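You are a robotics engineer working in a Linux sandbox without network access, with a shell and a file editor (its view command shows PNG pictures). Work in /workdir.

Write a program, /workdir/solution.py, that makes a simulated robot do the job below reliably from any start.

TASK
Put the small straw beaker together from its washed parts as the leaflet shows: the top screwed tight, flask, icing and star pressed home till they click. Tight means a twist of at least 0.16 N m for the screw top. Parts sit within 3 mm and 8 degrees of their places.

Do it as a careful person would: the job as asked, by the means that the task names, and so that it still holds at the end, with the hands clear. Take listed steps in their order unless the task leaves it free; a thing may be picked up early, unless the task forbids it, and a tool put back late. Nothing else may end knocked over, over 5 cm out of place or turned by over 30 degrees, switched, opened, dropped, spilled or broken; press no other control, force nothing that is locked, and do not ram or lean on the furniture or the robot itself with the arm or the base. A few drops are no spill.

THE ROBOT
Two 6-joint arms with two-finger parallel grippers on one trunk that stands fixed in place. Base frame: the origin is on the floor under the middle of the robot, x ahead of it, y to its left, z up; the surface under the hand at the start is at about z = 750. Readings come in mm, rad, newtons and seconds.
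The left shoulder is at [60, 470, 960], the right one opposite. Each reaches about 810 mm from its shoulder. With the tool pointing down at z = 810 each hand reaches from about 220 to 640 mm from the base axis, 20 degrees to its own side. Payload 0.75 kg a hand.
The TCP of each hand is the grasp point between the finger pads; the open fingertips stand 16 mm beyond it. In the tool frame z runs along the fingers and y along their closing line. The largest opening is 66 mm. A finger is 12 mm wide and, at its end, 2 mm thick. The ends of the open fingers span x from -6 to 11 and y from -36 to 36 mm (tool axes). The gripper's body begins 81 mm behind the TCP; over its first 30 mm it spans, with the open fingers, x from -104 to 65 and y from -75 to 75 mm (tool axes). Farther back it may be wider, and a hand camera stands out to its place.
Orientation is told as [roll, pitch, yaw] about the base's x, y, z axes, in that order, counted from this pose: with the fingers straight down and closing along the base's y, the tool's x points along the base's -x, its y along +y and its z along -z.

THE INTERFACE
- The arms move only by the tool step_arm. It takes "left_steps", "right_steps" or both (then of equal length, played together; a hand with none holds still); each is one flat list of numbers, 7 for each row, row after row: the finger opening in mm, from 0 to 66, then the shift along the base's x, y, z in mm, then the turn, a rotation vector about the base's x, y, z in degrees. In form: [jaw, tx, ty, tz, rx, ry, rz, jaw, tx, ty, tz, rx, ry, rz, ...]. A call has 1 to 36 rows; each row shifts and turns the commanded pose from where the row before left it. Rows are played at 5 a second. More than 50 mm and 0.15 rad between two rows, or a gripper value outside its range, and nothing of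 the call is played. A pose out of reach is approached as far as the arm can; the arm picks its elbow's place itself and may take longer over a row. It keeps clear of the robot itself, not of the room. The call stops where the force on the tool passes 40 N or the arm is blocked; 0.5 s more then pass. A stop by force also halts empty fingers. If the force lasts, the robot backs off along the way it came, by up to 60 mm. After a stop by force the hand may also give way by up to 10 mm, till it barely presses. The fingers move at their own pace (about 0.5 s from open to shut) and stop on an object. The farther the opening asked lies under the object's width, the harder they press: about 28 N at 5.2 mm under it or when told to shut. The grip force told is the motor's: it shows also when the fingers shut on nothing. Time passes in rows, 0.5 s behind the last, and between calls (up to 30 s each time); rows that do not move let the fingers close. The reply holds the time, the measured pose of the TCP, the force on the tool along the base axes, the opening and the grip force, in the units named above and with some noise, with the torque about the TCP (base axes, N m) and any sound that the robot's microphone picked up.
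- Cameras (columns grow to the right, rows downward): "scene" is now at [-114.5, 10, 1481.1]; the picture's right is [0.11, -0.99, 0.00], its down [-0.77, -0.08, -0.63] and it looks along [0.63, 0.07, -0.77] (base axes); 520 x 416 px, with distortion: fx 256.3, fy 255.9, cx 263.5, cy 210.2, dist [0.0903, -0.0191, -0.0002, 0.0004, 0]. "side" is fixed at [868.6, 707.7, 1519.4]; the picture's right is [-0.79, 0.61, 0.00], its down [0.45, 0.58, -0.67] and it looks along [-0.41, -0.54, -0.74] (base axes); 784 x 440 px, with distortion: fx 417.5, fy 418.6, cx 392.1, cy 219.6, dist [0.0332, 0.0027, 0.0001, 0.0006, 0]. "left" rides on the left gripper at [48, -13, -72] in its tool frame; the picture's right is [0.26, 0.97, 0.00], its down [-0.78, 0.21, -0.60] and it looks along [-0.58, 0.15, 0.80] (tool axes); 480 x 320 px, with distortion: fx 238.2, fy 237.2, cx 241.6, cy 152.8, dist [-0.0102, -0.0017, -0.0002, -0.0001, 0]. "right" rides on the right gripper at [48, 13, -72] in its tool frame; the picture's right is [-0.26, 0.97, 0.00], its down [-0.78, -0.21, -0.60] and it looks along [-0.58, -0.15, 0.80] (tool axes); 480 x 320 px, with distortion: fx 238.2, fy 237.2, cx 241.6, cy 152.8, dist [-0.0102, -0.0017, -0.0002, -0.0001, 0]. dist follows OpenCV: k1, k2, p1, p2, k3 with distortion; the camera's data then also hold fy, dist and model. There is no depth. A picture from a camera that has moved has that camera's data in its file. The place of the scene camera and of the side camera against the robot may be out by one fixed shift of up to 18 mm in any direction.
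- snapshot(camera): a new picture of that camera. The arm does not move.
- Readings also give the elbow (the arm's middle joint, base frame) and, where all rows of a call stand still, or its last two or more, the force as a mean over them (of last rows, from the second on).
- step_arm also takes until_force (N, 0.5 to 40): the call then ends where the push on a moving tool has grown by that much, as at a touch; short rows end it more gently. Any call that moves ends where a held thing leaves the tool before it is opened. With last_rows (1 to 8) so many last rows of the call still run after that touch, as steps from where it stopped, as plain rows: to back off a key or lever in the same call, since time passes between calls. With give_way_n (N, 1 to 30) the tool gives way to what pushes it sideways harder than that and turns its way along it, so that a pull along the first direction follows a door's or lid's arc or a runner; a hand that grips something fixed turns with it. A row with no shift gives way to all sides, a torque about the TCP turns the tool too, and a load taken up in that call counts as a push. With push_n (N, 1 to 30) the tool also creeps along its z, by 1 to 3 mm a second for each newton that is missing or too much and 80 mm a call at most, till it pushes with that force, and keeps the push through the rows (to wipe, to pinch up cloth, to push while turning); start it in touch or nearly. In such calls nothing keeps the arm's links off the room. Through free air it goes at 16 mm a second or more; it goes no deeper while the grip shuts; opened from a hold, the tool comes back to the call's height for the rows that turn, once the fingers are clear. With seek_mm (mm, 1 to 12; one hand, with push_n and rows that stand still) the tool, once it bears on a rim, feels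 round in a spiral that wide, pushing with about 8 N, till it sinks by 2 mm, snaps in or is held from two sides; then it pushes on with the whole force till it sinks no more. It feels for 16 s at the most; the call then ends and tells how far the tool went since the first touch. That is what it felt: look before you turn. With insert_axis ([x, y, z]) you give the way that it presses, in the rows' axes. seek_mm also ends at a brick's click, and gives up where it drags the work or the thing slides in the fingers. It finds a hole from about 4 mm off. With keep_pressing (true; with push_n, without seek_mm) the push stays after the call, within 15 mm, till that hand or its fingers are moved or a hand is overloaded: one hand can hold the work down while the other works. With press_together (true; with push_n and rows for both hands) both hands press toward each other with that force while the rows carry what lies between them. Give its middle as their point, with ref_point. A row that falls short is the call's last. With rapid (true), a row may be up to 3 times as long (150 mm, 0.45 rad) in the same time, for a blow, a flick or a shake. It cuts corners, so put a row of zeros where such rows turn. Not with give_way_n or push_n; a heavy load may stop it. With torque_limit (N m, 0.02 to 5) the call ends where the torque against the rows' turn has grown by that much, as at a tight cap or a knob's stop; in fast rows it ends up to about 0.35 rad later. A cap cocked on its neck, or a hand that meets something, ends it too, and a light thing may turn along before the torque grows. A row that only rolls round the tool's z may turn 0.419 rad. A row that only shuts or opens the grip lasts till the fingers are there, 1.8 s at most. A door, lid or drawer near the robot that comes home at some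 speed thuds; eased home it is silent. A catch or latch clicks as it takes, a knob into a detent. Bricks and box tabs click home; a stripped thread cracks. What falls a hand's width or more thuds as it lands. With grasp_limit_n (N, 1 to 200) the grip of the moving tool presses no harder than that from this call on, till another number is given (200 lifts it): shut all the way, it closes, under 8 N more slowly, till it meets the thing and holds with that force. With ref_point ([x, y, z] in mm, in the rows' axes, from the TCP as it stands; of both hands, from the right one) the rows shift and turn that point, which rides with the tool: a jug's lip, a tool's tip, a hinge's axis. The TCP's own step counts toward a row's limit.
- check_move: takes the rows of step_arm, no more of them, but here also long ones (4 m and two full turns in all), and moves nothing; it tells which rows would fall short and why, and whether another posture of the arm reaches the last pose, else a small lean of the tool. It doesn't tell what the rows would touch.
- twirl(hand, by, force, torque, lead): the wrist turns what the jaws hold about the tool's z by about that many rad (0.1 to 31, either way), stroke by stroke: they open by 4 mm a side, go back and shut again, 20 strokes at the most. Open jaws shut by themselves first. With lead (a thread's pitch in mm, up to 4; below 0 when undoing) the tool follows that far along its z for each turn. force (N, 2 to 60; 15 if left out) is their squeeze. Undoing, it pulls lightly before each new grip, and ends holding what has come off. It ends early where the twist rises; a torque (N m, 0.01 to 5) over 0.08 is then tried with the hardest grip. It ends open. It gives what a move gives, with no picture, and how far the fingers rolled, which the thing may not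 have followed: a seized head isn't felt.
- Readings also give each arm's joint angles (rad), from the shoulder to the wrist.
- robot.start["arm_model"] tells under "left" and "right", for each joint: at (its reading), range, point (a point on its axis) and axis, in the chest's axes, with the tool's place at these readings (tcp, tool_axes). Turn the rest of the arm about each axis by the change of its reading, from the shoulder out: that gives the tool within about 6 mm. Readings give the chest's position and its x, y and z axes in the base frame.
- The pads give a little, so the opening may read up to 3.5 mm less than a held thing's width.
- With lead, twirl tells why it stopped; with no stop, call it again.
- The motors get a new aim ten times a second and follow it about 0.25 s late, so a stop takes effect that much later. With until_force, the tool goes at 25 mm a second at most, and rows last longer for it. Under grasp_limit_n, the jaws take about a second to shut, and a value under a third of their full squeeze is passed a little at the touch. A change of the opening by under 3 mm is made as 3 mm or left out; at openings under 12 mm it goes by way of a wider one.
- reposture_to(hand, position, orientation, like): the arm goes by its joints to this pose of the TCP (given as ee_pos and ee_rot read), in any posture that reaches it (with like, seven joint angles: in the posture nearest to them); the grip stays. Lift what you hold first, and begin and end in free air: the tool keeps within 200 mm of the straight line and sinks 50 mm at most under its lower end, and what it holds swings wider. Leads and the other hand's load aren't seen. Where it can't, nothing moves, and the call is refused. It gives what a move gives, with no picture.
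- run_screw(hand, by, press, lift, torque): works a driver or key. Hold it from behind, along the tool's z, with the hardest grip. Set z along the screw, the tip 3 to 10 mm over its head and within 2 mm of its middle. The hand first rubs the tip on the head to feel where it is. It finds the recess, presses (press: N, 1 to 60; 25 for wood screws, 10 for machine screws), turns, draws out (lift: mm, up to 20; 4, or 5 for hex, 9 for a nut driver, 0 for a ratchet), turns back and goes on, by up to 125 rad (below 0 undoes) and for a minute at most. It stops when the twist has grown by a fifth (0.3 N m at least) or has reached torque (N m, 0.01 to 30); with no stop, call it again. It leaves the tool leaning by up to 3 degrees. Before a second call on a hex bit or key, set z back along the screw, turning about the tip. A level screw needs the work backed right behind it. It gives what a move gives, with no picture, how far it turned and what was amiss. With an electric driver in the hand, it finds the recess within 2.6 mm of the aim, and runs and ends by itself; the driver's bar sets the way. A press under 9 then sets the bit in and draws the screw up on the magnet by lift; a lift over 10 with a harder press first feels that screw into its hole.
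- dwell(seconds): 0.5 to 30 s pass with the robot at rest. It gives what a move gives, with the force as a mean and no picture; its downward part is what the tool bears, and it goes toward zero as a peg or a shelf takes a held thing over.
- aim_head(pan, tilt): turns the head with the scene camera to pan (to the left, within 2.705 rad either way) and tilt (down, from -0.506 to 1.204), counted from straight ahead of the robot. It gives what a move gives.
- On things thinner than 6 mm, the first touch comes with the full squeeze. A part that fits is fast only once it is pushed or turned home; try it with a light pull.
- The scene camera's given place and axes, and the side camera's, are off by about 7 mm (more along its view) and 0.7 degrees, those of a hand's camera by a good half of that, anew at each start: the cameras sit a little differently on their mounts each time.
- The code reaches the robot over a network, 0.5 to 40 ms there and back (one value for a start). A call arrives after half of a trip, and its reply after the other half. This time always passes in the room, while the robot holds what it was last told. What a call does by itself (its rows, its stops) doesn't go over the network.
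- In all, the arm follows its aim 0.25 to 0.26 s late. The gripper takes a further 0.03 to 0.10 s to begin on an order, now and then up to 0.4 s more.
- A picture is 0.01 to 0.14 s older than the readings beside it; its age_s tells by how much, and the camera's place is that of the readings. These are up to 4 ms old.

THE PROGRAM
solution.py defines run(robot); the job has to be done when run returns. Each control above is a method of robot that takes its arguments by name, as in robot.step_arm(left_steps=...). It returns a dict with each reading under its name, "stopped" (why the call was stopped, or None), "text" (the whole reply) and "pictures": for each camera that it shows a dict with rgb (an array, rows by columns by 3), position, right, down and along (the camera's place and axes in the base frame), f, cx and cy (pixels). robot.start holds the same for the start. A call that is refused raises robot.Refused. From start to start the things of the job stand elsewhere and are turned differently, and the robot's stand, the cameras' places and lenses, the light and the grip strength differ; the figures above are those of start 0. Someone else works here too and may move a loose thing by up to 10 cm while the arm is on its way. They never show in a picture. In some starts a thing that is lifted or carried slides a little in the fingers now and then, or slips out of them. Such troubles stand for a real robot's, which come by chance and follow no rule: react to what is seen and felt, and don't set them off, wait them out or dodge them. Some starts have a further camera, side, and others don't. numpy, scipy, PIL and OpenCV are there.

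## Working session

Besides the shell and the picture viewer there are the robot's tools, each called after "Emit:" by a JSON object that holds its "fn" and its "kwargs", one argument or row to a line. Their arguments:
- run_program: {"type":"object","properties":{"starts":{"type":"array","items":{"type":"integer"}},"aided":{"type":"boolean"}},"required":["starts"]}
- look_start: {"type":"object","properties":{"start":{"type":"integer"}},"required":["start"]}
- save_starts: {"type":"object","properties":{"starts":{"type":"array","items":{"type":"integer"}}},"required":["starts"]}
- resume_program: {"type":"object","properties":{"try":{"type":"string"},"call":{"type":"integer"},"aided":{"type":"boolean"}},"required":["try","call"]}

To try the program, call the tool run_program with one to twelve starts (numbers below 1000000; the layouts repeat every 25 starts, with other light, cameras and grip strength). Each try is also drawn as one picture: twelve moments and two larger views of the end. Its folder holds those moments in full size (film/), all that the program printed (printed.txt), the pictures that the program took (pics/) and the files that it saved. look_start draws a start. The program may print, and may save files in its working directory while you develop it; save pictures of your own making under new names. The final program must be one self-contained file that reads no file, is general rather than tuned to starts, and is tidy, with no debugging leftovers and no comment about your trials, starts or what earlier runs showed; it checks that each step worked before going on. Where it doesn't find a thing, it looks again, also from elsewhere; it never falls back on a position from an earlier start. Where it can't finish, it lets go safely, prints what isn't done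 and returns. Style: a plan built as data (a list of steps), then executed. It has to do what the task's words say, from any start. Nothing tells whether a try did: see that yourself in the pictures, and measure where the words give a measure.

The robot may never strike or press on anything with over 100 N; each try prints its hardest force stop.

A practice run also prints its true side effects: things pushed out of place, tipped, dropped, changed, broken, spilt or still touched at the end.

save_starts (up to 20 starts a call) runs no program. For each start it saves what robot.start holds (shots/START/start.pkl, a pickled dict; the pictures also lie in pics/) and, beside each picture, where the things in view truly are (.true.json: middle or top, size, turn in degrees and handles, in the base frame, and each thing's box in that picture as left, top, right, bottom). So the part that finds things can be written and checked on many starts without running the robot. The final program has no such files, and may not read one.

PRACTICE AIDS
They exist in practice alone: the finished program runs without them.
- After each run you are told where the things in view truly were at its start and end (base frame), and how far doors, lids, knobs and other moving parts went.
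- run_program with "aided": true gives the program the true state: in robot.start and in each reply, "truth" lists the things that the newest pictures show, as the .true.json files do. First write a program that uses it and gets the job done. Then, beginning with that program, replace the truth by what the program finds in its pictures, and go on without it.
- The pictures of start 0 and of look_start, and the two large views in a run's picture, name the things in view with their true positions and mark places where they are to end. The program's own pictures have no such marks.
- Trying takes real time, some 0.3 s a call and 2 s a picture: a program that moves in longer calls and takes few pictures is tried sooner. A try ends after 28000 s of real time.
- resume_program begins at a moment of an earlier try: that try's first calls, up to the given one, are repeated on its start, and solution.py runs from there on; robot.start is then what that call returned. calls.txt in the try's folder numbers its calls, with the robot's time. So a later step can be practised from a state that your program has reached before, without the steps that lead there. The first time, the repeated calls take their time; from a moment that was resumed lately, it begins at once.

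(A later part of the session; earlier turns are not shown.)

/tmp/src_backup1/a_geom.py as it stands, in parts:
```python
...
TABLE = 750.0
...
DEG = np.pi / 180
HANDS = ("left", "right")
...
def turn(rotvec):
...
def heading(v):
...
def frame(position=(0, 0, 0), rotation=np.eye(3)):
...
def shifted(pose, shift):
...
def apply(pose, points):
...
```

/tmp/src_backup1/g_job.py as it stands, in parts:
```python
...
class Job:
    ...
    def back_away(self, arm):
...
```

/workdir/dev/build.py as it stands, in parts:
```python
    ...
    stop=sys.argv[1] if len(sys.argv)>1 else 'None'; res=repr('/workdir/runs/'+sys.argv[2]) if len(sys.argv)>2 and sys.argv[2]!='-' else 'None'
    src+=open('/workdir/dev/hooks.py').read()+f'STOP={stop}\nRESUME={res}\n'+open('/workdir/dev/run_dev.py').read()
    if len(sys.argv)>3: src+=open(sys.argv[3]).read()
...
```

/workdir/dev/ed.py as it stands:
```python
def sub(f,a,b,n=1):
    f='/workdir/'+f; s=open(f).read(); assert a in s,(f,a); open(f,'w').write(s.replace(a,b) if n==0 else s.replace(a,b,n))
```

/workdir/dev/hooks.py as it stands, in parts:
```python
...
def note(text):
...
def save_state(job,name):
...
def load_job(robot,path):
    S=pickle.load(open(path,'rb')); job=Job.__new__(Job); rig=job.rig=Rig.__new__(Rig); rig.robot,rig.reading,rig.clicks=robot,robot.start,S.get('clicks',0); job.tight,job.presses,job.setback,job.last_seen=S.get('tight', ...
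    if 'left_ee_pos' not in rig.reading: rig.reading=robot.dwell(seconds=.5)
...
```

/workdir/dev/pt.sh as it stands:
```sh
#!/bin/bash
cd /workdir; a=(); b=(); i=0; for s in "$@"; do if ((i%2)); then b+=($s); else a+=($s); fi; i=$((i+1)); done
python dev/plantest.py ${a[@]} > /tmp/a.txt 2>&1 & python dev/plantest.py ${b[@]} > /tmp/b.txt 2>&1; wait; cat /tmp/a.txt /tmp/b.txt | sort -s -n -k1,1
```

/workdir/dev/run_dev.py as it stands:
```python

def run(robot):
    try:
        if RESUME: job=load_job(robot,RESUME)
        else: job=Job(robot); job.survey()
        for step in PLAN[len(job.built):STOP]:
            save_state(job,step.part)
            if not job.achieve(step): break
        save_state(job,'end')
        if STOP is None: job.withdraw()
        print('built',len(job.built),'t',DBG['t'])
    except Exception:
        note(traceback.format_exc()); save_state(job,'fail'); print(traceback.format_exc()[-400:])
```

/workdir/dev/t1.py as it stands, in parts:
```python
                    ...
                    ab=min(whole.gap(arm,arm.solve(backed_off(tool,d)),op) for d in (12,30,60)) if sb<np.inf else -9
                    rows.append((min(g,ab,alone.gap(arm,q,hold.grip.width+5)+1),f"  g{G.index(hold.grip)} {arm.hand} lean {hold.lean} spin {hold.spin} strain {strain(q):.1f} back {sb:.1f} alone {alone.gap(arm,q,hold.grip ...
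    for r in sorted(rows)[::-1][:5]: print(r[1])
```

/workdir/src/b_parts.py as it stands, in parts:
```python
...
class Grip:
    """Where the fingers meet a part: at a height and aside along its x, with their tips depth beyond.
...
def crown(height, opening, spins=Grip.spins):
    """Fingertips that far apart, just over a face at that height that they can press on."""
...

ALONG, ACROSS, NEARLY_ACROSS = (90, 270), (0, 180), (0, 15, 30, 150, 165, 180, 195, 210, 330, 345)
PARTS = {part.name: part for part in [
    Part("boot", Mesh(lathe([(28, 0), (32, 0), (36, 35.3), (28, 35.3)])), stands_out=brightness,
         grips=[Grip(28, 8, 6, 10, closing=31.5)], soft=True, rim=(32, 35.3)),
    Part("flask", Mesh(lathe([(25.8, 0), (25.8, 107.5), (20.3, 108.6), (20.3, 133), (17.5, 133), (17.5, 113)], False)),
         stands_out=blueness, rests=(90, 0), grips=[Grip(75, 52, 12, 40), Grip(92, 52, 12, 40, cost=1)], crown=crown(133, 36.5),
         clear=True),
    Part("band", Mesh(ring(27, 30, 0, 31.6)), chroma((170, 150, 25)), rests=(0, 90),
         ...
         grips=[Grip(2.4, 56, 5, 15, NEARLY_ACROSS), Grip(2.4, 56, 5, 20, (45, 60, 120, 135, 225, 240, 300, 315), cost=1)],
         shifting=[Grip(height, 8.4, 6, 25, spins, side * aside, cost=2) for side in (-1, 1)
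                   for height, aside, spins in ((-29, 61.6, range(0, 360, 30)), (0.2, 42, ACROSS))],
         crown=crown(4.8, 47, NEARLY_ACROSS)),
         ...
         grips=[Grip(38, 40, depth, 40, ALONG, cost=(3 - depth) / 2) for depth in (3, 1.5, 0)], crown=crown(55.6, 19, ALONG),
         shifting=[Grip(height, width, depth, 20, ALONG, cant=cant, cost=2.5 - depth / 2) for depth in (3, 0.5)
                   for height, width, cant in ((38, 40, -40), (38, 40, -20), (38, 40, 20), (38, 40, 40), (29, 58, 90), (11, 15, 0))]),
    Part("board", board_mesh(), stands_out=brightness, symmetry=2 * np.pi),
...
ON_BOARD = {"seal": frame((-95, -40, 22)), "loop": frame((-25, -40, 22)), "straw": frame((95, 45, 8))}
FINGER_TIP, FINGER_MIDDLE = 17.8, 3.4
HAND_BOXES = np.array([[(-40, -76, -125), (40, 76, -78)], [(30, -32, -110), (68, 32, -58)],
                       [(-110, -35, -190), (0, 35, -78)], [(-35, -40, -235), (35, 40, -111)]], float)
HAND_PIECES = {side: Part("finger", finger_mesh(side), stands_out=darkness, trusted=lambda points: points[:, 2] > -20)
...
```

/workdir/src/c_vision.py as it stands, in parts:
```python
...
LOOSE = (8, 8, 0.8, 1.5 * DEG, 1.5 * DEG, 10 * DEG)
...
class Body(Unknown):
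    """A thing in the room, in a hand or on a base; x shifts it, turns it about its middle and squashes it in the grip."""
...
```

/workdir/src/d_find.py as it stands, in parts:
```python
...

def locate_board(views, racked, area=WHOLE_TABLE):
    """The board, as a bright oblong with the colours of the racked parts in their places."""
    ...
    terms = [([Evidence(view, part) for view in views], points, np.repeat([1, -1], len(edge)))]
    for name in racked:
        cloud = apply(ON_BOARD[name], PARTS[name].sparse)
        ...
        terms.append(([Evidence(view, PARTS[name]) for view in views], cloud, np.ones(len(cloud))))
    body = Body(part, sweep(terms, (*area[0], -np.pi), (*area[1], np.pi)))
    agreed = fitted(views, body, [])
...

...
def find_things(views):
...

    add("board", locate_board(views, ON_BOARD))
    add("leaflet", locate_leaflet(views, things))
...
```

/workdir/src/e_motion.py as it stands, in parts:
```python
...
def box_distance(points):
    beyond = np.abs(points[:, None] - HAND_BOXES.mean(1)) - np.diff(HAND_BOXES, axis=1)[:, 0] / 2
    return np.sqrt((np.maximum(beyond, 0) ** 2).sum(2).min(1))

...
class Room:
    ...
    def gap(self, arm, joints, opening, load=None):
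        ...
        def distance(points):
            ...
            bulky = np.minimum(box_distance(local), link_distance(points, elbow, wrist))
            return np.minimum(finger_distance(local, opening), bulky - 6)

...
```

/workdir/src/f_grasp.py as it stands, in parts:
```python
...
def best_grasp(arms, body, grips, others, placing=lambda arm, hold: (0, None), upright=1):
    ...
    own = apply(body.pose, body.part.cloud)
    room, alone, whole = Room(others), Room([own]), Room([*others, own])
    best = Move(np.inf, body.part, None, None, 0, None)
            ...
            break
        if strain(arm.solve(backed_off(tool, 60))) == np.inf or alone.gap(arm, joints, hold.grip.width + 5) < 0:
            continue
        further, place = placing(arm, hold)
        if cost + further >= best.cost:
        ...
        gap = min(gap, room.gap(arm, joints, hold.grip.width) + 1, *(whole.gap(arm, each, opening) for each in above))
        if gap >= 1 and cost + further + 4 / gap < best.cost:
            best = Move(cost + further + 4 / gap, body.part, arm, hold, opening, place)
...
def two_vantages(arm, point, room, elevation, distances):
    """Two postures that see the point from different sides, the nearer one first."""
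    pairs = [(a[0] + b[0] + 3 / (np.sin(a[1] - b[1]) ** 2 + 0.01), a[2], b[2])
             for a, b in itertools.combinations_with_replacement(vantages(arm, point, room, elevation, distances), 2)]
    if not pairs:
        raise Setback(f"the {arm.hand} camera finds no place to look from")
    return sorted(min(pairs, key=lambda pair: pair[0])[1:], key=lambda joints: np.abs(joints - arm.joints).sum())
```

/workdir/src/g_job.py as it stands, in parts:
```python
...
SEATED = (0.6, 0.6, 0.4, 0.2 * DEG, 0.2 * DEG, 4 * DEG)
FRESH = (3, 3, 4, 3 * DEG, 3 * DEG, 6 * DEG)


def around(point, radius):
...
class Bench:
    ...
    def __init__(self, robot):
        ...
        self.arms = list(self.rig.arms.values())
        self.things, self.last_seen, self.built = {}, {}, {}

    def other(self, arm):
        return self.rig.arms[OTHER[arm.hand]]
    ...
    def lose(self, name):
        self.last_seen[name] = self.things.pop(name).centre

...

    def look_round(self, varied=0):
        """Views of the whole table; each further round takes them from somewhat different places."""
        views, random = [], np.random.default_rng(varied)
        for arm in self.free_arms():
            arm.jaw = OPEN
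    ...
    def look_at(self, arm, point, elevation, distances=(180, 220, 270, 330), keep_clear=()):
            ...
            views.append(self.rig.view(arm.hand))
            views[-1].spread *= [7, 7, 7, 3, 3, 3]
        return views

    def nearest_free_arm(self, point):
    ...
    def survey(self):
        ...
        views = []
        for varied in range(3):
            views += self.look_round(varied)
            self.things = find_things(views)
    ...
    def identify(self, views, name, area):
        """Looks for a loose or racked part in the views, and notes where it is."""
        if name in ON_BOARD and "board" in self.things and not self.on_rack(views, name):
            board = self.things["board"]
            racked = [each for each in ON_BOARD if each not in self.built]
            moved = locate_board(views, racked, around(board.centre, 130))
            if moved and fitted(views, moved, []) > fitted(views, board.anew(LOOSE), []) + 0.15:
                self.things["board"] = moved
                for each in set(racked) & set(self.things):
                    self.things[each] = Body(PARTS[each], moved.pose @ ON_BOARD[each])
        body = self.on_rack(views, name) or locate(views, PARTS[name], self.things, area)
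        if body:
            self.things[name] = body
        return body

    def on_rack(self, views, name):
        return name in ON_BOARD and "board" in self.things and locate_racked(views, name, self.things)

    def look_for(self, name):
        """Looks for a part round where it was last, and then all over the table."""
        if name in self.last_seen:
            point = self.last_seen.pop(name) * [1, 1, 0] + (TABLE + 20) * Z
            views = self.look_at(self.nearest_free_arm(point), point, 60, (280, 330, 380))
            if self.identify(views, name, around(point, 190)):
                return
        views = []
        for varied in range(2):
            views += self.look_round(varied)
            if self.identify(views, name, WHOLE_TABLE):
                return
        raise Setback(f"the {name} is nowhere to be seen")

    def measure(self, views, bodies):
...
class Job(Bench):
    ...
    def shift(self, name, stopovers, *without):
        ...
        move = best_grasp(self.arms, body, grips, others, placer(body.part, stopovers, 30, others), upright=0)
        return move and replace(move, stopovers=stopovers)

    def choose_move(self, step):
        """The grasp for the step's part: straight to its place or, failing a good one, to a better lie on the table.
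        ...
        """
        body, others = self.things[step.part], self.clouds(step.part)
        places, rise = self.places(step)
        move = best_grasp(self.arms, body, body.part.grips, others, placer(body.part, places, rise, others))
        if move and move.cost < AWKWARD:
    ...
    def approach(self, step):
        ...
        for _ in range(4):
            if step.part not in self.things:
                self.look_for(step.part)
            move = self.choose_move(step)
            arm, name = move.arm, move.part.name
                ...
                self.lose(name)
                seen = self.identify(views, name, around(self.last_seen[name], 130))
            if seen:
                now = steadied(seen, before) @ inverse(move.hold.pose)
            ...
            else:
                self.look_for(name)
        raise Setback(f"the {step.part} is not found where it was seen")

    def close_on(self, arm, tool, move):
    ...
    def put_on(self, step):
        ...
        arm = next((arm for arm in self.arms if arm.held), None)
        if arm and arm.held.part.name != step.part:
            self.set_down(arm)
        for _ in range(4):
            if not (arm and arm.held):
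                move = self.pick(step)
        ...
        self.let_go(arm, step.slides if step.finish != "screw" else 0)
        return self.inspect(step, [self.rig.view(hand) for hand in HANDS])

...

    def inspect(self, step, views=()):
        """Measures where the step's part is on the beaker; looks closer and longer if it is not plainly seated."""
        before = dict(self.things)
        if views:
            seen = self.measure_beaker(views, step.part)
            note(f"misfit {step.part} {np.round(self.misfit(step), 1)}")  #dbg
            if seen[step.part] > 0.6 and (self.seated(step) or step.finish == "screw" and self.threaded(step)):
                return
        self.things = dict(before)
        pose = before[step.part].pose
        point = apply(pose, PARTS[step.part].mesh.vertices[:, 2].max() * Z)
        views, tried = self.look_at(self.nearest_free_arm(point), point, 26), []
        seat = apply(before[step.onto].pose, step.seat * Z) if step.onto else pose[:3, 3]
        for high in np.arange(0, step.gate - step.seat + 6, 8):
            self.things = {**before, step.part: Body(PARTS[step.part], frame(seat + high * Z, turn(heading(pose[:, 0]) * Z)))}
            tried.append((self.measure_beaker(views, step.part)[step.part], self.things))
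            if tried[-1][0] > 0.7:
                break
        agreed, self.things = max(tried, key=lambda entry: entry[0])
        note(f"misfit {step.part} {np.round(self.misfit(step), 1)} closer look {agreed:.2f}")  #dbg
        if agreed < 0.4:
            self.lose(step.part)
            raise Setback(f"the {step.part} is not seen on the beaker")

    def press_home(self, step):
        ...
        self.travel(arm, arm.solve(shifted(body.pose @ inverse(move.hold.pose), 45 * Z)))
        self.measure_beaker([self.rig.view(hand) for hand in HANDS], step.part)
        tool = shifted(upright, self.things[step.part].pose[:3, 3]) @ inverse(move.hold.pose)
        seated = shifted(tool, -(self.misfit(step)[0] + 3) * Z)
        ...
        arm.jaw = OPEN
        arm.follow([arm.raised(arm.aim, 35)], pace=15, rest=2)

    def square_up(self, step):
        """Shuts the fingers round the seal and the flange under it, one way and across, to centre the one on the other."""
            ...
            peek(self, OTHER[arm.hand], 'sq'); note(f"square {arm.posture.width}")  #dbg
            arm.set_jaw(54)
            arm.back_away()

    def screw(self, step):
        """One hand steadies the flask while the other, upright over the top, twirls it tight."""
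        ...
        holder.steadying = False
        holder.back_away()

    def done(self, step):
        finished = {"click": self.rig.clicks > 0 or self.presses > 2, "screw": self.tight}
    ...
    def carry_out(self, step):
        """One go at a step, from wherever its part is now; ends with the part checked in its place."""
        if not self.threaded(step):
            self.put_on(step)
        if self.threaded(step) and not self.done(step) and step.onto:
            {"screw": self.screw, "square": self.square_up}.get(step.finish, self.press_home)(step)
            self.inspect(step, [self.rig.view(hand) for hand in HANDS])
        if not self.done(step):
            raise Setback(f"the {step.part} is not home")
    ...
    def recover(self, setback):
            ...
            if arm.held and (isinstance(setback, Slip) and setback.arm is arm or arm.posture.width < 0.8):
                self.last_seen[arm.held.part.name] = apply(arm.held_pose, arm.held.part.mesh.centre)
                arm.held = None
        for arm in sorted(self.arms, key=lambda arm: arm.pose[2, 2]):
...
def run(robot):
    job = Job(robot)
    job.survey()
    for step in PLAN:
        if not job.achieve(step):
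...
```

Emit:
{"fn": "resume_program", "kwargs": {
  "try": "037_start110",
  "call": 26,
  "aided": true
}}

```text
start 110: the program ran to its end; ended at 228 s after 197 calls; force stops 0; side effects: none; picture: runs/039_start110/film.png
truly, at the start (base frame, mm): striped boot middle [438.0, 216.0, 767.0], turned 163.0 degrees; grip band middle [387.0, 412.0, 766.0], turned 65.0 degrees; handle collar middle [690.0, -218.0, 782.0], turned 113.0 degrees; fruit sieve middle [562.0, 151.0, 801.0], turned -145.0 degrees; seal ring middle [510.0, -95.0, 774.0], turned -90.0 degrees; straw middle [595.0, -285.0, 828.0], turned -90.0 degrees; carrying loop middle [510.0, -189.0, 774.0], turned -90.0 degrees; small flask middle [540.0, 18.0, 776.0], turned 15.0 degrees; screw top middle [337.0, 119.0, 770.0], turned -162.0 degrees; icing dome middle [569.0, 407.0, 759.0], turned -169.0 degrees; small star cap middle [370.0, -76.0, 757.0], turned 97.0 degrees; drying board middle [550.0, -190.0, 791.0], turned -90.0 degrees
truly, at the end (base frame, mm): striped boot middle [438.0, 216.0, 767.0], turned 163.0 degrees; grip band middle [387.0, 412.0, 766.0], turned 65.0 degrees; handle collar middle [690.0, -218.0, 782.0], turned 113.0 degrees; fruit sieve middle [562.0, 151.0, 801.0], turned -145.0 degrees; seal ring middle [510.0, -95.0, 774.0], turned -90.0 degrees; straw middle [595.0, -285.0, 828.0], turned -90.0 degrees; carrying loop middle [510.0, -189.0, 774.0], turned -90.0 degrees; small flask middle [540.0, 18.0, 776.0], turned 15.0 degrees; screw top middle [337.0, 119.0, 770.0], turned -162.0 degrees; icing dome middle [569.0, 407.0, 759.0], turned -169.0 degrees; small star cap middle [370.0, -76.0, 757.0], turned 97.0 degrees
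0 0 [421. 699.] [0. 0. 1.] height 21.6 model 17.8 left 54
0 45 [421. 630.] [0.71 0.01 0.7 ] height 22.2 model 19.0 left 53
0 55 [420. 630.] [0.82 0.   0.57] height 21.2 model 22.8 left 49
0 70 [421. 700.] [0.94 0.   0.34] height 37.0 model 44.1 left 43
0 90 [420. 700.] [ 1.    0.   -0.01] height 69.8 model 69.1 left 52
45 60 [422. 629.] [ 0.63 -0.61  0.49] height 33.1 model 33.8 left 50
-45 60 [421. 562.] [0.62 0.61 0.49] height 33.7 model 33.2 left 51
90 50 [420. 629.] [-0.   -0.77  0.64] height 34.0 model 31.2 left 52
90 80 [419. 561.] [-0.   -0.99  0.17] height 66.0 model 62.0 left 54
135 50 [422. 630.] [-0.54 -0.55  0.64] height 30.3 model 28.6 left 52
-135 50 [420. 561.] [-0.54  0.54  0.64] height 30.3 model 29.0 left 52
180 45 [420. 560.] [-0.71  0.01  0.71] height 18.1 model 23.1 left 45
180 65 [422. 561.] [-0.9   0.01  0.43] height 58.6 model 66.5 left 41
```

```bash
cd /workdir/dev; cat > e1.py <<'E'
from ed import sub
sub('src/b_parts.py','''HAND_BOXES = np.array([[(-40, -76, -125), (40, 76, -78)], [(30, -32, -110), (68, 32, -58)],
                       [(-110, -35, -190), (0, 35, -78)], [(-35, -40, -235), (35, 40, -111)]], float)''','''HAND_BOXES = np.array([[(-37, -75, -125), (37, 75, -81)], [(30, -35, -115), (65, 35, -78)],
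                       [(-105, -35, -190), (0, 35, -86)], [(-35, -40, -235), (35, 40, -111)]], float)''')
sub('src/b_parts.py','''Grip(92, 52, 12, 40, cost=1)], crown=crown(133, 36.5),
         clear=True),''','''Grip(92, 52, 12, 40, cost=1)],
         shifting=[Grip(height, 52, 12, 40, cost=1) for height in (20, 50)], crown=crown(133, 36.5), clear=True),''')
sub('src/b_parts.py','''(38, 40, 40), (29, 58, 90), (11, 15, 0))]),''','''(38, 40, 40), (11, 15, 0),
                                               (29, 58, 75), (29, 58, 90), (29, 58, 105))]),''')
sub('src/b_parts.py','''shifting=[Grip(height, width, depth, 20, ALONG, cant=cant, cost=2.5 - depth / 2) for depth in (3, 0.5)''','''shifting=[Grip(height, width, depth, 20, ALONG, leans=FINE, cant=cant, cost=2.5 - depth / 2) for depth in (3, 0.5)''')
sub('src/b_parts.py','''ALONG, ACROSS, NEARLY''','''FINE = tuple(range(-175, 181, 5))
ALONG, ACROSS, NEARLY''')
sub('src/b_parts.py','''shifting=[Grip(height, 8.4, 6, 25, spins, side * aside, cost=2) for side in (-1, 1)
                   for height, aside, spins in ((-29, 61.6, range(0, 360, 30)), (0.2, 42, ACROSS))],''','''shifting=[Grip(height, 8.4, depth, 25, spins, side * aside, cost=5 - depth / 2) for side in (-1, 1) for depth in (6, 3)
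                   for height, aside, spins in ((-29, 61.6, range(0, 360, 20)), (0.2, 42, ACROSS))],''')
sub('src/g_job.py','''        body, others = self.things[step.part], self.clouds(step.part)
        places, rise = self.places(step)
        move = best''','''        body, others = self.things[step.part], self.clouds(step.part)
        places, rise = self.places(step)
        move = best''')
E
python e1.py; cd ..; time dev/pt.sh 3 6 23 11 13 15
```

```text
3 [300.  40.] boo:l4/0 fla:l4/-50 ban:l1/0 str:r7/-60>> collar:NONE NOCROWN sie:l1/10 sea:r2/30 top:l2/20 str:r5/50g1 loo:r1/10 ici:l2/0 sta:r7/-50g2 104s
6 [300.   0.] boo:l1/0 fla:l3/-30 ban:l1/10 col:r1/0 sie:l1/20 sea:r2/30 top:l1/10 str:r1/20 loo:r1/10 ici:l2/0 star:NONE 34s
11 [300.  80.] boo:l9/0 fla:l8/90 ban:l1/0 col:l1/10 sie:l1/20 sea:r2/30 top:l1/0 str:r1/30 loo:r3/30 ici:l2/0 sta:r12/60g12>> sta:r5/50g2 28s
13 [300. -60.] boo:l6/10 fla:l5/110>> fla:l3/50 ban:l1/10 col:l2/10 sie:l1/20 sea:r2/30 top:l1/10 str:r1/10 loo:r1/0 ici:l6/10 sta:r10/120g7>> sta:r5/50g2 88s
15 [300.  10.] boo:l1/0 fla:l3/-30 ban:l1/0 col:r1/10 sie:l1/10 sea:r2/30 top:l1/0 str:r1/20 loo:r1/10 ici:l2/0 sta:l10/110g14>> sta:l5/50g2 38s
23 [300.   0.] boo:l1/0 fla:l6/80 ban:l1/0 col:l2/20 sie:l1/10 sea:r2/30 top:l1/10 str:r1/20 loo:r1/10 ici:l3/0 star:NONE 35s
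real	3m48.531s
user	5m23.639s
sys	0m0.255s
```

```bash
cd /workdir; sed -i 's/rows.append((min(g,ab,alone.gap(arm,q,hold.grip.width+5)+1),f"/T=arm.links(q)[0]; L=apply(inverse(T),whole.points); fd=finger_distance(L,op); bd=box_distance(L)-6; rows.append((min(g,ab,alone.gap(arm,q,hold.grip.width+5)+1),f" fing {fd.min():.1f} {L[fd.argmin()].round()} box {bd.min():.1f} {L[bd.argmin()].round()} head {headroom(apply(T,hand_corners(op))):.1f}/' dev/t1.py; python dev/t1.py star 6 23 | cut -c1-250; python dev/t1.py collar 3 | cut -c1-250
```

```text
6 {'name': 'small star cap', 'centre': [686.0, -168.0, 757.0], 'size': [40.0, 15.0, 58.0], 'yaw': 22.0, 'tilt': 93, 'foot_top_z': [748.0, 766.0], 'box': [532, 277, 557, 297]}
 lowest 749.622800795263
 fing 4.0 [10. 29. 13.] box -6.0 [ 64. -19. -88.] head 1.2  g17 right lean 130 spin 270 strain 1.4 back 0.6 alone 1.3 gap -6.0 room -6.0 above -6.0
 fing 4.0 [10. 29. 11.] box -6.0 [ 64. -19. -91.] head -0.7  g9 right lean 130 spin 270 strain 1.5 back 0.6 alone -0.6 gap -6.0 room -6.0 above -6.0
 fing 4.0 [10. 29. 10.] box -6.0 [ 63. -17. -87.] head -0.5  g9 right lean 125 spin 270 strain 2.4 back 0.5 alone -0.4 gap -6.0 room -6.0 above -3.9
 fing 4.0 [ 9. 29. 10.] box -6.0 [ 63. -19. -86.] head -0.9  g9 right lean 135 spin 270 strain 2.2 back 2.2 alone -0.8 gap -6.0 room -6.0 above -6.0
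 fing 4.0 [ 2. 29. 10.] box -6.0 [ 63. -17. -85.] head 1.5  g17 right lean 125 spin 270 strain 2.0 back 0.5 alone 1.6 gap -6.0 room -6.0 above -1.7
23 {'name': 'small star cap', 'centre': [671.0, -137.0, 757.0], 'size': [40.0, 15.0, 58.0], 'yaw': -119.0, 'tilt': 93, 'foot_top_z': [748.0, 766.0], 'box': [567, 307, 604, 329]}
 lowest 749.622800795263
 fing 4.0 [ -2. -29.  14.] box 2.2 [-16.  81. -76.] head 0.9  g17 right lean -45 spin 90 strain 3.2 back 0.7 alone 0.9 gap 0.9 room 1.1 above 3.0
 fing 4.0 [ -0. -29.  13.] box 1.4 [  71.   37. -119.] head -1.0  g9 right lean -40 spin 90 strain 3.2 back 0.8 alone -1.0 gap -1.0 room -0.8 above -4.5
 fing 4.0 [ 6. 29. 14.] box -6.0 [ -66.  -33. -121.] head 0.6  g17 right lean 45 spin 270 strain 3.0 back 0.7 alone 0.7 gap -6.0 room -6.0 above -6.0
 fing 4.0 [ 23.  54. -25.] box -6.0 [ 57.  34. -82.] head -0.5  g17 right lean -30 spin 90 strain 3.5 back 1.0 alone -0.5 gap -6.0 room -6.0 above -6.0
 fing 4.0 [ -3. -29.  14.] box -4.6 [ 66.  34. -77.] head 0.3  g17 right lean -35 spin 90 strain 2.9 back 0.9 alone 0.4 gap -4.6 room -4.6 above -6.0
3 {'name': 'handle collar', 'centre': [658.0, -155.0, 765.0], 'size': [134.0, 56.0, 67.0], 'yaw': 42.0, 'tilt': 68, 'foot_top_z': [726.0, 805.0], 'box': [355, 159, 389, 179]}
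 lowest 748.8886988551434
 fing 1.1 [  2. -13.  19.] box 17.0 [ 66.  10. -55.] head 8.7  g4 right lean 70 spin 280 strain 1.6 back 0.7 alone 1.0 gap 1.1 room 2.0 above 8.5
 fing 1.1 [ 4. 13. 19.] box 22.1 [-42. -16. -53.] head 8.7  g4 right lean -70 spin 100 strain 1.4 back 0.7 alone 0.7 gap 1.1 room 2.0 above 8.5
 fing 0.6 [  2. -17.  18.] box 5.6 [ 66.  18. -66.] head 7.0  g4 right lean 80 spin 280 strain 1.0 back 0.5 alone 1.0 gap 0.6 room 1.1 above 8.2
 fing -0.7 [ 3. 14. 14.] box 20.7 [ 37.  49. -54.] head 4.9  g4 right lean -70 spin 120 strain 0.6 back 0.5 alone 1.1 gap -0.7 room 0.2 above 7.8
 fing -0.8 [  4. -14.  14.] box 16.1 [ 55.  40. -57.] head 4.1  g4 right lean 80 spin 300 strain 0.6 back 0.4 alone 1.2 gap -0.8 room 0.1 above 8.2
```

```bash
cd /workdir/dev; cat > e1.py <<'E'
from ed import sub
sub('src/e_motion.py','''    return np.sqrt((np.maximum(beyond, 0) ** 2).sum(2).min(1))''','''    return (np.linalg.norm(np.maximum(beyond, 0), axis=2) + np.minimum(beyond.max(2), 0)).min(1)''')
sub('src/e_motion.py','''np.minimum(finger_distance(local, opening), bulky - 6)''','''np.minimum(finger_distance(local, opening), bulky - np.clip(0.65 * bulky, 0, 6))''')
sub('src/f_grasp.py','''        if strain(arm.solve(backed_off(tool, 60))) == np.inf or alone.gap(arm, joints, hold.grip.width + 5) < 0:
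            continue
''','''        if strain(arm.solve(backed_off(tool, 60))) == np.inf or whole.gap(arm, joints, hold.grip.width + 6) < 0.3:
            continue
''')
sub('src/f_grasp.py','''    room, alone, whole = Room(others), Room([own]), Room([*others, own])''','''    room, whole = Room(others), Room([*others, own])''')
sub('src/f_grasp.py','''if gap >= 1 and''','''if gap >= 0.5 and''')
sub('src/b_parts.py','''         shifting=[Grip(height, width, depth, 20, ALONG, leans=FINE, cant=cant, cost=2.5 - depth / 2) for depth in (3, 0.5)
                   for height, width, cant in ((38, 40, -40), (38, 40, -20), (38, 40, 20), (38, 40, 40), (11, 15, 0),
                                               (29, 58, 75), (29, 58, 90), (29, 58, 105))]),''','''         shifting=[Grip(height, width, depth, 20, ALONG, leans=FINE, cant=cant, cost=2.5 - depth / 2 + dearer)
                   for height, width, cants, dearer in ((38, 40, range(-40, 41, 10), 0), (38, 40, (-57, -50, 50, 57), 1),
                                                        (11, 15, [0], 0), (29, 58, range(70, 111, 10), 1))
                   for cant in cants for depth in (2.5, 0)]),''')
sub('src/g_job.py','''        if name in ON_BOARD and "board" in self.things and not self.on_rack(views, name):
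            board = self.things["board"]
            racked = [each for each in ON_BOARD if each not in self.built]
            moved = locate_board(views, racked, around(board.centre, 130))
            if moved and fitted(views, moved, []) > fitted(views, board.anew(LOOSE), []) + 0.15:
                self.things["board"] = moved
                for each in set(racked) & set(self.things):
                    self.things[each] = Body(PARTS[each], moved.pose @ ON_BOARD[each])
        body = self.on_rack(views, name) or locate(views, PARTS[name], self.things, area)
        if body:
            self.things[name] = body
        return body

    def on_rack(self, views, name):
        return name in ON_BOARD and "board" in self.things and locate_racked(views, name, self.things)
''','''        racked = name in ON_BOARD and "board" in self.things and locate_racked(views, name, self.things)
        body = racked or locate(views, PARTS[name], self.things, area)
        if body:
            self.things[name] = body
        return body
''')
sub('src/d_find.py','''def locate_board(views, racked, area=WHOLE_TABLE):''','''def locate_board(views):''')
sub('src/d_find.py','''    for name in racked:''','''    for name in ON_BOARD:''')
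sub('src/d_find.py','''(*area[0], -np.pi), (*area[1], np.pi)''','''(*WHOLE_TABLE[0], -np.pi), (*WHOLE_TABLE[1], np.pi)''')
sub('src/d_find.py','''locate_board(views, ON_BOARD)''','''locate_board(views)''')
E
python e1.py; cd ..; time dev/pt.sh 3 6 23 19
```

```text
3 [300.  40.] boo:l4/0 fla:l4/-50 ban:l1/0 col:r17/80g4>> col:r5/20g1 sie:l1/10 sea:r2/30 top:l2/20 str:r1/20 loo:r1/10 ici:l2/0 sta:r7/70g1 68s
6 [300.   0.] boo:l1/0 fla:l3/-30 ban:l1/10 col:r1/0 sie:l1/20 sea:r2/30 top:l1/10 str:r1/20 loo:r1/10 ici:l2/0 star:NONE 45s
19 [300.   0.] boo:l1/0 fla:l4/-40 ban:l1/0 col:r1/0 sie:l1/10 sea:r2/30 top:l2/20 str:r1/20 loo:r1/10 ici:l2/0 sta:r9/-90 32s
23 [300.   0.] boo:l1/0 fla:l6/80 ban:l1/0 col:l2/20 sie:l1/10 sea:r2/30 top:l1/10 str:r1/20 loo:r1/10 ici:l3/0 sta:r17/-45g36>> sta:r5/60g1 45s
real	1m54.460s
user	3m10.199s
sys	0m0.190s
```

```bash
cd /workdir; ls runs/038_start101 | grep -v '^m[0-9]' | head -40; head -c 600 runs/038_start101/calls.txt; ls runs/038_start101/film; cat runs/038_start101/printed.txt | head -3
```

```text
calls.txt
film
film.png
joints.pkl
notes.txt
pics
printed.txt
solution.py
state_band.pkl
state_boot.pkl
state_collar.pkl
state_end.pkl
state_flask.pkl
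state_icing.pkl
state_loop.pkl
state_seal.pkl
state_setback38.pkl
state_setback725.pkl
state_setback727.pkl
state_setback729.pkl
state_setback731.pkl
state_setback733.pkl
state_setback735.pkl
state_setback737.pkl
state_sieve.pkl
state_straw.pkl
state_top.pkl
views.pkl
1 1.8 s reposture_to
2 2.5 s reposture_to
3 5.4 s step_arm
4 5.4 s snapshot
5 7.8 s step_arm
6 7.8 s snapshot
7 10.6 s step_arm
8 10.6 s snapshot
9 12.5 s step_arm
10 12.5 s snapshot
11 16.9 s step_arm
12 16.9 s snapshot
13 19.6 s step_arm
14 19.6 s snapshot
15 22.6 s step_arm
16 22.6 s snapshot
17 26.6 s step_arm
18 26.6 s snapshot
19 29.7 s step_arm
20 29.7 s snapshot
21 31.9 s step_arm
22 31.9 s snapshot
23 35.1 s step_arm
24 35.1 s snapshot
25 39.6 s step_arm
26 39.6 s snapshot
27 69.8 s step_arm
28 69.8 s snapshot
29 70.9 s step_arm
30 71.6 s step_arm
31 72.3 s step_arm
32 73.0 s step_arm00_0s.png
01_35s.png
02_86s.png
03_130s.png
04_195s.png
05_245s.png
06_340s.png
07_423s.png
08_606s.png
09_888s.png
10_1008s.png
11_1142s.png
boot: the fingers missed
icing: no hand can take the icing to its place
icing: no hand can take the icing to its place
```

```bash
cd /workdir/dev; cat > e1.py <<'E'
from ed import sub
G='src/g_job.py'
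sub(G,'''        self.last_seen[name] = self.things.pop(name).centre''','''        self.last_seen[name] = self.things.pop(name).pose''')
sub(G,'''            views[-1].spread *= [7, 7, 7, 3, 3, 3]
        return views
''','''            views[-1].spread *= LESS_SURE
        return views

    def glance(self, arm):
        """A view from each hand as it stands; the given one's is the surer."""
        views = [self.rig.view(each.hand) for each in (arm, self.other(arm))]
        views[1].spread *= LESS_SURE
        return views
''')
sub(G,'''FRESH = (3, 3, 4, 3 * DEG, 3 * DEG, 6 * DEG)
''','''FRESH = (3, 3, 4, 3 * DEG, 3 * DEG, 6 * DEG)
LESS_SURE = (7, 7, 7, 3, 3, 3)
''')
sub(G,'''        """Looks for a part round where it was last, and then all over the table."""
        if name in self.last_seen:
            point = self.last_seen.pop(name) * [1, 1, 0] + (TABLE + 20) * Z
            views = self.look_at(self.nearest_free_arm(point), point, 60, (280, 330, 380))
            if self.identify(views, name, around(point, 190)):
                return
        views = []
        for varied in range(2):
            views += self.look_round(varied)
            if self.identify(views, name, WHOLE_TABLE):
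                return
        raise Setback(f"the {name} is nowhere to be seen")
''','''        """Looks for a part round where it was last, and then all over the table; tells whether it was found."""
        views = []
        if name in self.last_seen:
            point = apply(self.last_seen[name], PARTS[name].mesh.centre) * [1, 1, 0] + (TABLE + 20) * Z
            views = self.look_at(self.nearest_free_arm(point), point, 60, (280, 330, 380))
            if views and self.identify(views, name, around(point, 190)):
                return True
        for _ in range(2):
            views += self.look_round()
            if self.identify(views, name, WHOLE_TABLE):
                return True
        return False
''')
sub(G,'''    def look_round(self, varied=0):
        """Views of the whole table; each further round takes them from somewhat different places."""
        views, random = [], np.random.default_rng(varied)
''','''    def look_round(self):
        """Views of the whole table; each further round takes them from somewhat different places."""
        varied = next(self.rounds)
        views, random = [], np.random.default_rng(varied)
''')
sub(G,'''        self.things, self.last_seen, self.built = {}, {}, {}
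''','''        self.things, self.last_seen, self.built = {}, {}, {}
        self.rounds = itertools.count()
''')
sub(G,'''        for varied in range(3):
            views += self.look_round(varied)''','''        for _ in range(3):
            views += self.look_round()''')
sub('dev/hooks.py','''job.tight,job.presses,''','''job.rounds=itertools.count(); job.tight,job.presses,''')
sub('src/f_grasp.py','''    if not pairs:
        raise Setback(f"the {arm.hand} camera finds no place to look from")
    return sorted(min(pairs, key=lambda pair: pair[0])[1:], key''','''    return sorted(min(pairs, key=lambda pair: pair[0], default=[])[1:], key''')
sub('src/f_grasp.py','''"""Two postures that see the point from different sides, the nearer one first."""''','''"""Two postures that see the point from different sides, the nearer one first; none if it is hidden."""''')
sub(G,'''                    return move
        raise Setback(f"no hand can take''','''                    return move
        self.lose(step.part)
        raise Setback(f"no hand can take''')
sub(G,'''            if step.part not in self.things:
                self.look_for(step.part)
            move = self.choose_move(step)''','''            move = self.choose_move(step)''')
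sub(G,'''                seen = self.identify(views, name, around(self.last_seen[name], 130))
''','''                seen = self.identify(views, name, around(seen.centre, 130))
''')
sub(G,'''            else:
                self.look_for(name)
        raise''','''            elif not self.look_for(name):
                break
        raise''')
sub(G,'''return self.inspect(step, [self.rig.view(hand) for hand in HANDS])''','''return self.inspect(step, self.glance(arm))''')
sub(G,'''    def inspect(self, step, views=()):
        """Measures where the step's part is on the beaker; looks closer and longer if it is not plainly seated."""
        before = dict(self.things)
        if views:
            seen = self.measure_beaker(views, step.part)
            note(f"misfit {step.part} {np.round(self.misfit(step), 1)}")  #dbg
            if seen[step.part] > 0.6 and (self.seated(step) or step.finish == "screw" and self.threaded(step)):
                return
        self.things = dict(before)
        pose = before[step.part].pose
        point = apply(pose, PARTS[step.part].mesh.vertices[:, 2].max() * Z)
        views, tried = self.look_at(self.nearest_free_arm(point), point, 26), []
        seat = apply(before[step.onto].pose, step.seat * Z) if step.onto else pose[:3, 3]
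        for high in np.arange(0, step.gate - step.seat + 6, 8):
            self.things = {**before, step.part: Body(PARTS[step.part], frame(seat + high * Z, turn(heading(pose[:, 0]) * Z)))}
            tried.append((self.measure_beaker(views, step.part)[step.part], self.things))
            if tried[-1][0] > 0.7:
                break
        agreed, self.things = max(tried, key=lambda entry: entry[0])
        note(f"misfit {step.part} {np.round(self.misfit(step), 1)} closer look {agreed:.2f}")  #dbg
        if agreed < 0.4:
            self.lose(step.part)
            raise Setback(f"the {step.part} is not seen on the beaker")
''','''    def inspect(self, step, views):
        """Measures where the step's part is on the beaker; looks closer and longer if it is not plainly seated."""
        before = dict(self.things)
        seen = self.measure_beaker(views, step.part)
        note(f"misfit {step.part} {np.round(self.misfit(step), 1)} support {seen[step.part]:.2f}")  #dbg
        if seen[step.part] < 0.55 or not (self.seated(step) or step.finish == "screw" and self.threaded(step)):
            self.things = before
            self.lose(step.part)
            if not self.find_on_beaker(step):
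                raise Setback(f"the {step.part} is not seen on the beaker")

    def find_on_beaker(self, step):
        """Looks for a part at all heights over its seat; tells whether it was found."""
        before, part, tried = self.things, PARTS[step.part], []
        last = self.last_seen.get(step.part, np.eye(4))
        seat = frame(apply(before[step.onto].pose, step.seat * Z) if step.onto else last[:3, 3], turn(heading(last[:, 0]) * Z))
        heights = np.arange(0, step.gate - step.seat + 6, 8)
        point = apply(seat, part.mesh.vertices[:, 2].max() * Z)
        views = self.look_at(self.nearest_free_arm(point), point, 26, keep_clear=[apply(seat, part.sparse + high * Z) for high in heights])
        for high in heights:
            self.things = {**before, step.part: Body(part, shifted(seat, high * Z))}
            tried.append((self.measure_beaker(views, step.part)[step.part], self.things))
            if tried[-1][0] > 0.7:
                break
        agreed, things = max(tried, key=lambda entry: entry[0])
        self.things = things; note(f"misfit {step.part} {np.round(self.misfit(step), 1)} closer look {agreed:.2f}")  #dbg
        self.things = things if agreed > 0.4 else before
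        return agreed > 0.4

    def search(self, step):
        """Finds a lost part again: on the beaker first if it was lost over it, and else on the table first."""
        ways = [lambda: self.look_for(step.part), lambda: step.onto and self.find_on_beaker(step)]
        if step.onto and np.linalg.norm((self.last_seen.get(step.part, 0) - self.things[step.onto].pose)[:2, 3]) < 30:
            ways.reverse()
        if not any(way() for way in ways):
            raise Setback(f"the {step.part} is nowhere to be seen")
''')
sub(G,'''        self.measure_beaker([self.rig.view(hand) for hand in HANDS], step.part)
        tool = shifted(upright''','''        self.measure_beaker(self.glance(arm), step.part)
        tool = shifted(upright''')
sub(G,'''        arm.follow([arm.raised(arm.aim, 35)], pace=15, rest=2)
''','''        arm.follow([arm.raised(arm.aim, 35)], pace=15, rest=2)
        return arm
''')
sub(G,'''            self.measure_beaker([self.rig.view(hand) for hand in HANDS], step.part)
            seat =''','''            self.measure_beaker(self.glance(arm), step.part)
            seat =''')
sub(G,'''            arm.set_jaw(54)
            arm.back_away()
''','''            arm.set_jaw(54)
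            arm.back_away()
        return arm
''')
sub(G,'''        self.measure_beaker([self.rig.view(hand) for hand in HANDS], step.part)
        self.close_on(holder''','''        self.measure_beaker(self.glance(holder), step.part)
        self.close_on(holder''')
sub(G,'''        self.measure_beaker([self.rig.view(hand) for hand in HANDS], step.part)
        tool = frame(apply''','''        self.measure_beaker(self.glance(turner), step.part)
        tool = frame(apply''')
sub(G,'''        holder.back_away()
''','''        holder.back_away()
        return turner
''')
sub(G,'''        if not self.threaded(step):
            self.put_on(step)
        if self.threaded(step) and not self.done(step) and step.onto:
            {"screw": self.screw, "square": self.square_up}.get(step.finish, self.press_home)(step)
            self.inspect(step, [self.rig.view(hand) for hand in HANDS])
''','''        if not self.things:
            self.survey()
            save_state(self, "surveyed")  #dbg
        if step.part not in self.things and not any(arm.held for arm in self.arms):
            self.search(step)
        if not self.threaded(step):
            self.put_on(step)
        if self.threaded(step) and not self.done(step) and step.onto:
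            arm = {"screw": self.screw, "square": self.square_up}.get(step.finish, self.press_home)(step)
            self.inspect(step, self.glance(arm))
''')
sub(G,'''= apply(arm.held_pose, arm.held.part.mesh.centre)
                arm.held = None''','''= arm.held_pose
                arm.held = None''')
sub(G,'''    job.survey()
    for step''','''    for step''')
sub('dev/run_dev.py','''job=Job(robot); job.survey()''','''job=Job(robot)''')
sub(G,'''        if arm and arm.held.part.name != step.part:
            self.set_down(arm)
''','''        if arm and arm.held.part.name != step.part:
            self.set_down(arm)
            raise Setback("another part was still in the hand")
''')
E
python e1.py; cd ..; python dev/build.py None
```

```text
2206 lines
```

Emit:
{"fn": "run_program", "kwargs": {
  "starts": [102,103,123,105],
  "aided": true
}}

```text
start 102: the program ran to its end; ended at 1472 s after 1306 calls; force stops 1, the hardest at 40 N; side effects: none; picture: runs/040_start102/film.png
truly, at the start (base frame, mm): striped boot middle [506.0, 286.0, 767.0], turned 8.0 degrees; grip band middle [498.0, 465.0, 766.0], turned 176.0 degrees; handle collar middle [583.0, -108.0, 786.0], turned 14.0 degrees; fruit sieve middle [444.0, 390.0, 801.0], turned 8.0 degrees; seal ring middle [464.0, 21.0, 774.0], turned -105.0 degrees; straw middle [498.0, -185.0, 828.0], turned -105.0 degrees; carrying loop middle [440.0, -70.0, 774.0], turned -105.0 degrees; small flask middle [753.0, 549.0, 776.0], turned 22.0 degrees; screw top middle [448.0, 178.0, 770.0], turned -48.0 degrees; icing dome middle [467.0, 566.0, 759.0], turned 109.0 degrees; small star cap middle [521.0, 25.0, 765.0], turned 61.0 degrees; drying board middle [479.0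, -81.0, 791.0], turned -105.0 degrees
truly, at the end (base frame, mm): striped boot middle [275.0, -61.0, 767.0], turned -12.0 degrees; grip band middle [274.0, -61.0, 801.0], turned -179.0 degrees; handle collar middle [275.0, -61.0, 837.0], turned 4.0 degrees; fruit sieve middle [275.0, -61.0, 845.0], turned 15.0 degrees; seal ring middle [276.0, -61.0, 894.0], turned -105.0 degrees; straw middle [275.0, -61.0, 875.0], turned -80.0 degrees; carrying loop middle [252.0, -60.0, 903.0], turned 179.0 degrees; small flask middle [275.0, -61.0, 822.0], turned -159.0 degrees; screw top middle [275.0, -61.0, 893.0], turned -104.0 degrees; icing dome middle [275.0, -61.0, 915.0], turned 39.0 degrees; small star cap middle [275.0, -61.0, 953.0], turned 6.0 degrees
collar: the beaker was not where it had been
sieve: the beaker is not seen standing
sieve: the beaker is not seen standing
sieve: the sieve did not go onto the flask
seal: the left arm was stopped: stopped in row 1 (left hand): the force on the tool passed its limit at 40 N (the readings are from after the stop); the commanded pose is now the measured one
built 11 t 1472.1

start 103: the program ran to its end; ended at 1174 s after 960 calls; force stops 0; side effects: none; picture: runs/040_start103/film.png
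truly, at the start (base frame, mm): striped boot middle [483.0, 243.0, 767.0], turned 169.0 degrees; grip band middle [367.0, 336.0, 766.0], turned -96.0 degrees; handle collar middle [658.0, -154.0, 765.0], turned 42.0 degrees; fruit sieve middle [561.0, 403.0, 801.0], turned 17.0 degrees; seal ring middle [501.0, -79.0, 774.0], turned -88.0 degrees; straw middle [594.0, -265.0, 828.0], turned -88.0 degrees; carrying loop middle [505.0, -173.0, 774.0], turned -88.0 degrees; small flask middle [371.0, 175.0, 776.0], turned -115.0 degrees; screw top middle [557.0, 100.0, 770.0], turned 160.0 degrees; icing dome middle [578.0, 295.0, 759.0], turned 70.0 degrees; small star cap middle [347.0, -37.0, 757.0], turned -48.0 degrees
truly, at the end (base frame, mm): striped boot middle [301.0, 42.0, 767.0], turned 130.0 degrees; grip band middle [301.0, 42.0, 801.0], turned -85.0 degrees; handle collar middle [301.0, 42.0, 837.0], turned -5.0 degrees; fruit sieve middle [301.0, 41.0, 845.0], turned -34.0 degrees; seal ring middle [301.0, 41.0, 894.0], turned -53.0 degrees; straw middle [301.0, 42.0, 876.0], turned -53.0 degrees; carrying loop middle [278.0, 43.0, 903.0], turned 176.0 degrees; small flask middle [301.0, 42.0, 822.0], turned 50.0 degrees; screw top middle [301.0, 42.0, 893.0], turned 128.0 degrees; icing dome middle [301.0, 42.0, 915.0], turned 75.0 degrees; small star cap middle [301.0, 42.0, 953.0], turned 177.0 degrees
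built 11 t 1174.4

start 123: the program ran to its end; ended at 746 s after 639 calls; force stops 0; side effects: none; picture: runs/040_start123/film.png
truly, at the start (base frame, mm): striped boot middle [371.0, 220.0, 767.0], turned -90.0 degrees; grip band middle [399.0, 383.0, 766.0], turned -94.0 degrees; handle collar middle [521.0, 54.0, 782.0], turned -162.0 degrees; fruit sieve middle [540.0, 454.0, 801.0], turned -48.0 degrees; seal ring middle [500.0, -52.0, 774.0], turned -97.0 degrees; straw middle [561.0, -251.0, 828.0], turned -97.0 degrees; carrying loop middle [488.0, -146.0, 774.0], turned -97.0 degrees; small flask middle [572.0, 339.0, 776.0], turned -43.0 degrees; screw top middle [541.0, 179.0, 770.0], turned -164.0 degrees; icing dome middle [336.0, 499.0, 759.0], turned -24.0 degrees; small star cap middle [671.0, -137.0, 757.0], turned -119.0 degrees; drying board middle [528.0, -152.0, 791.0], turned -97.0 degrees
truly, at the end (base frame, mm): striped boot middle [264.0, -92.0, 788.0], turned -19.0 degrees; grip band middle [243.0, -129.0, 782.0], turned -15.0 degrees; handle collar middle [231.0, -155.0, 778.0], turned 147.0 degrees; fruit sieve middle [398.0, 277.0, 801.0], turned -72.0 degrees; seal ring middle [500.0, -52.0, 774.0], turned -97.0 degrees; straw middle [561.0, -251.0, 828.0], turned -97.0 degrees; carrying loop middle [488.0, -146.0, 774.0], turned -97.0 degrees; small flask middle [237.0, -139.0, 782.0], turned -44.0 degrees; screw top middle [541.0, 179.0, 770.0], turned -164.0 degrees; icing dome middle [336.0, 499.0, 759.0], turned -24.0 degrees; small star cap middle [671.0, -137.0, 757.0], turned -119.0 degrees
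sieve: the sieve did not go onto the flask
sieve: the beaker is not seen standing
sieve: the beaker is not seen standing
sieve: the beaker is not seen standing
sieve: the beaker is not seen standing
sieve: the beaker is not seen standing
sieve: the beaker is not seen standing
built 4 t 745.6

start 105: the program ran to its end; ended at 1885 s after 1558 calls; force stops 0; side effects: none; picture: runs/040_start105/film.png
truly, at the start (base frame, mm): striped boot middle [364.0, 74.0, 767.0], turned 17.0 degrees; grip band middle [452.0, 308.0, 766.0], turned 83.0 degrees; handle collar middle [614.0, -266.0, 782.0], turned 17.0 degrees; fruit sieve middle [475.0, 515.0, 801.0], turned 44.0 degrees; seal ring middle [513.0, -4.0, 774.0], turned -91.0 degrees; straw middle [594.0, -196.0, 828.0], turned -91.0 degrees; carrying loop middle [511.0, -98.0, 774.0], turned -91.0 degrees; small flask middle [484.0, 195.0, 776.0], turned -148.0 degrees; screw top middle [470.0, 81.0, 770.0], turned -76.0 degrees; icing dome middle [379.0, 397.0, 759.0], turned -166.0 degrees; small star cap middle [613.0, -120.0, 765.0], turned -89.0 degrees; drying board middle [551.0, -100.0, 791.0], turned -91.0 degrees
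truly, at the end (base frame, mm): striped boot middle [323.0, 9.0, 767.0], turned 14.0 degrees; grip band middle [323.0, 8.0, 801.0], turned 81.0 degrees; handle collar middle [323.0, 9.0, 837.0], turned 1.0 degrees; fruit sieve middle [323.0, 9.0, 845.0], turned 3.0 degrees; seal ring middle [323.0, 9.0, 894.0], turned 32.0 degrees; straw middle [323.0, 8.0, 875.0], turned -61.0 degrees; carrying loop middle [299.0, 9.0, 902.0], turned 180.0 degrees; small flask middle [323.0, 9.0, 822.0], turned 148.0 degrees; screw top middle [323.0, 9.0, 892.0], turned -168.0 degrees; icing dome middle [323.0, 9.0, 914.0], turned 78.0 degrees; small star cap middle [323.0, 9.0, 952.0], turned -178.0 degrees
flask: the left arm was stopped: stopped in row 4 (left hand): the held thing left the tool; the commanded pose is now the measured one
sieve: the beaker is not seen standing
sieve: the beaker was not where it had been
sieve: the sieve did not go onto the flask
seal: the fingers missed
seal: the seal is not home
top: the left arm was stopped: stopped in row 4 (left hand): the held thing left the tool; the commanded pose is now the measured one
star: the fingers missed
star: the fingers missed
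star: the fingers missed
star: the fingers missed
built 11 t 1885.0
```

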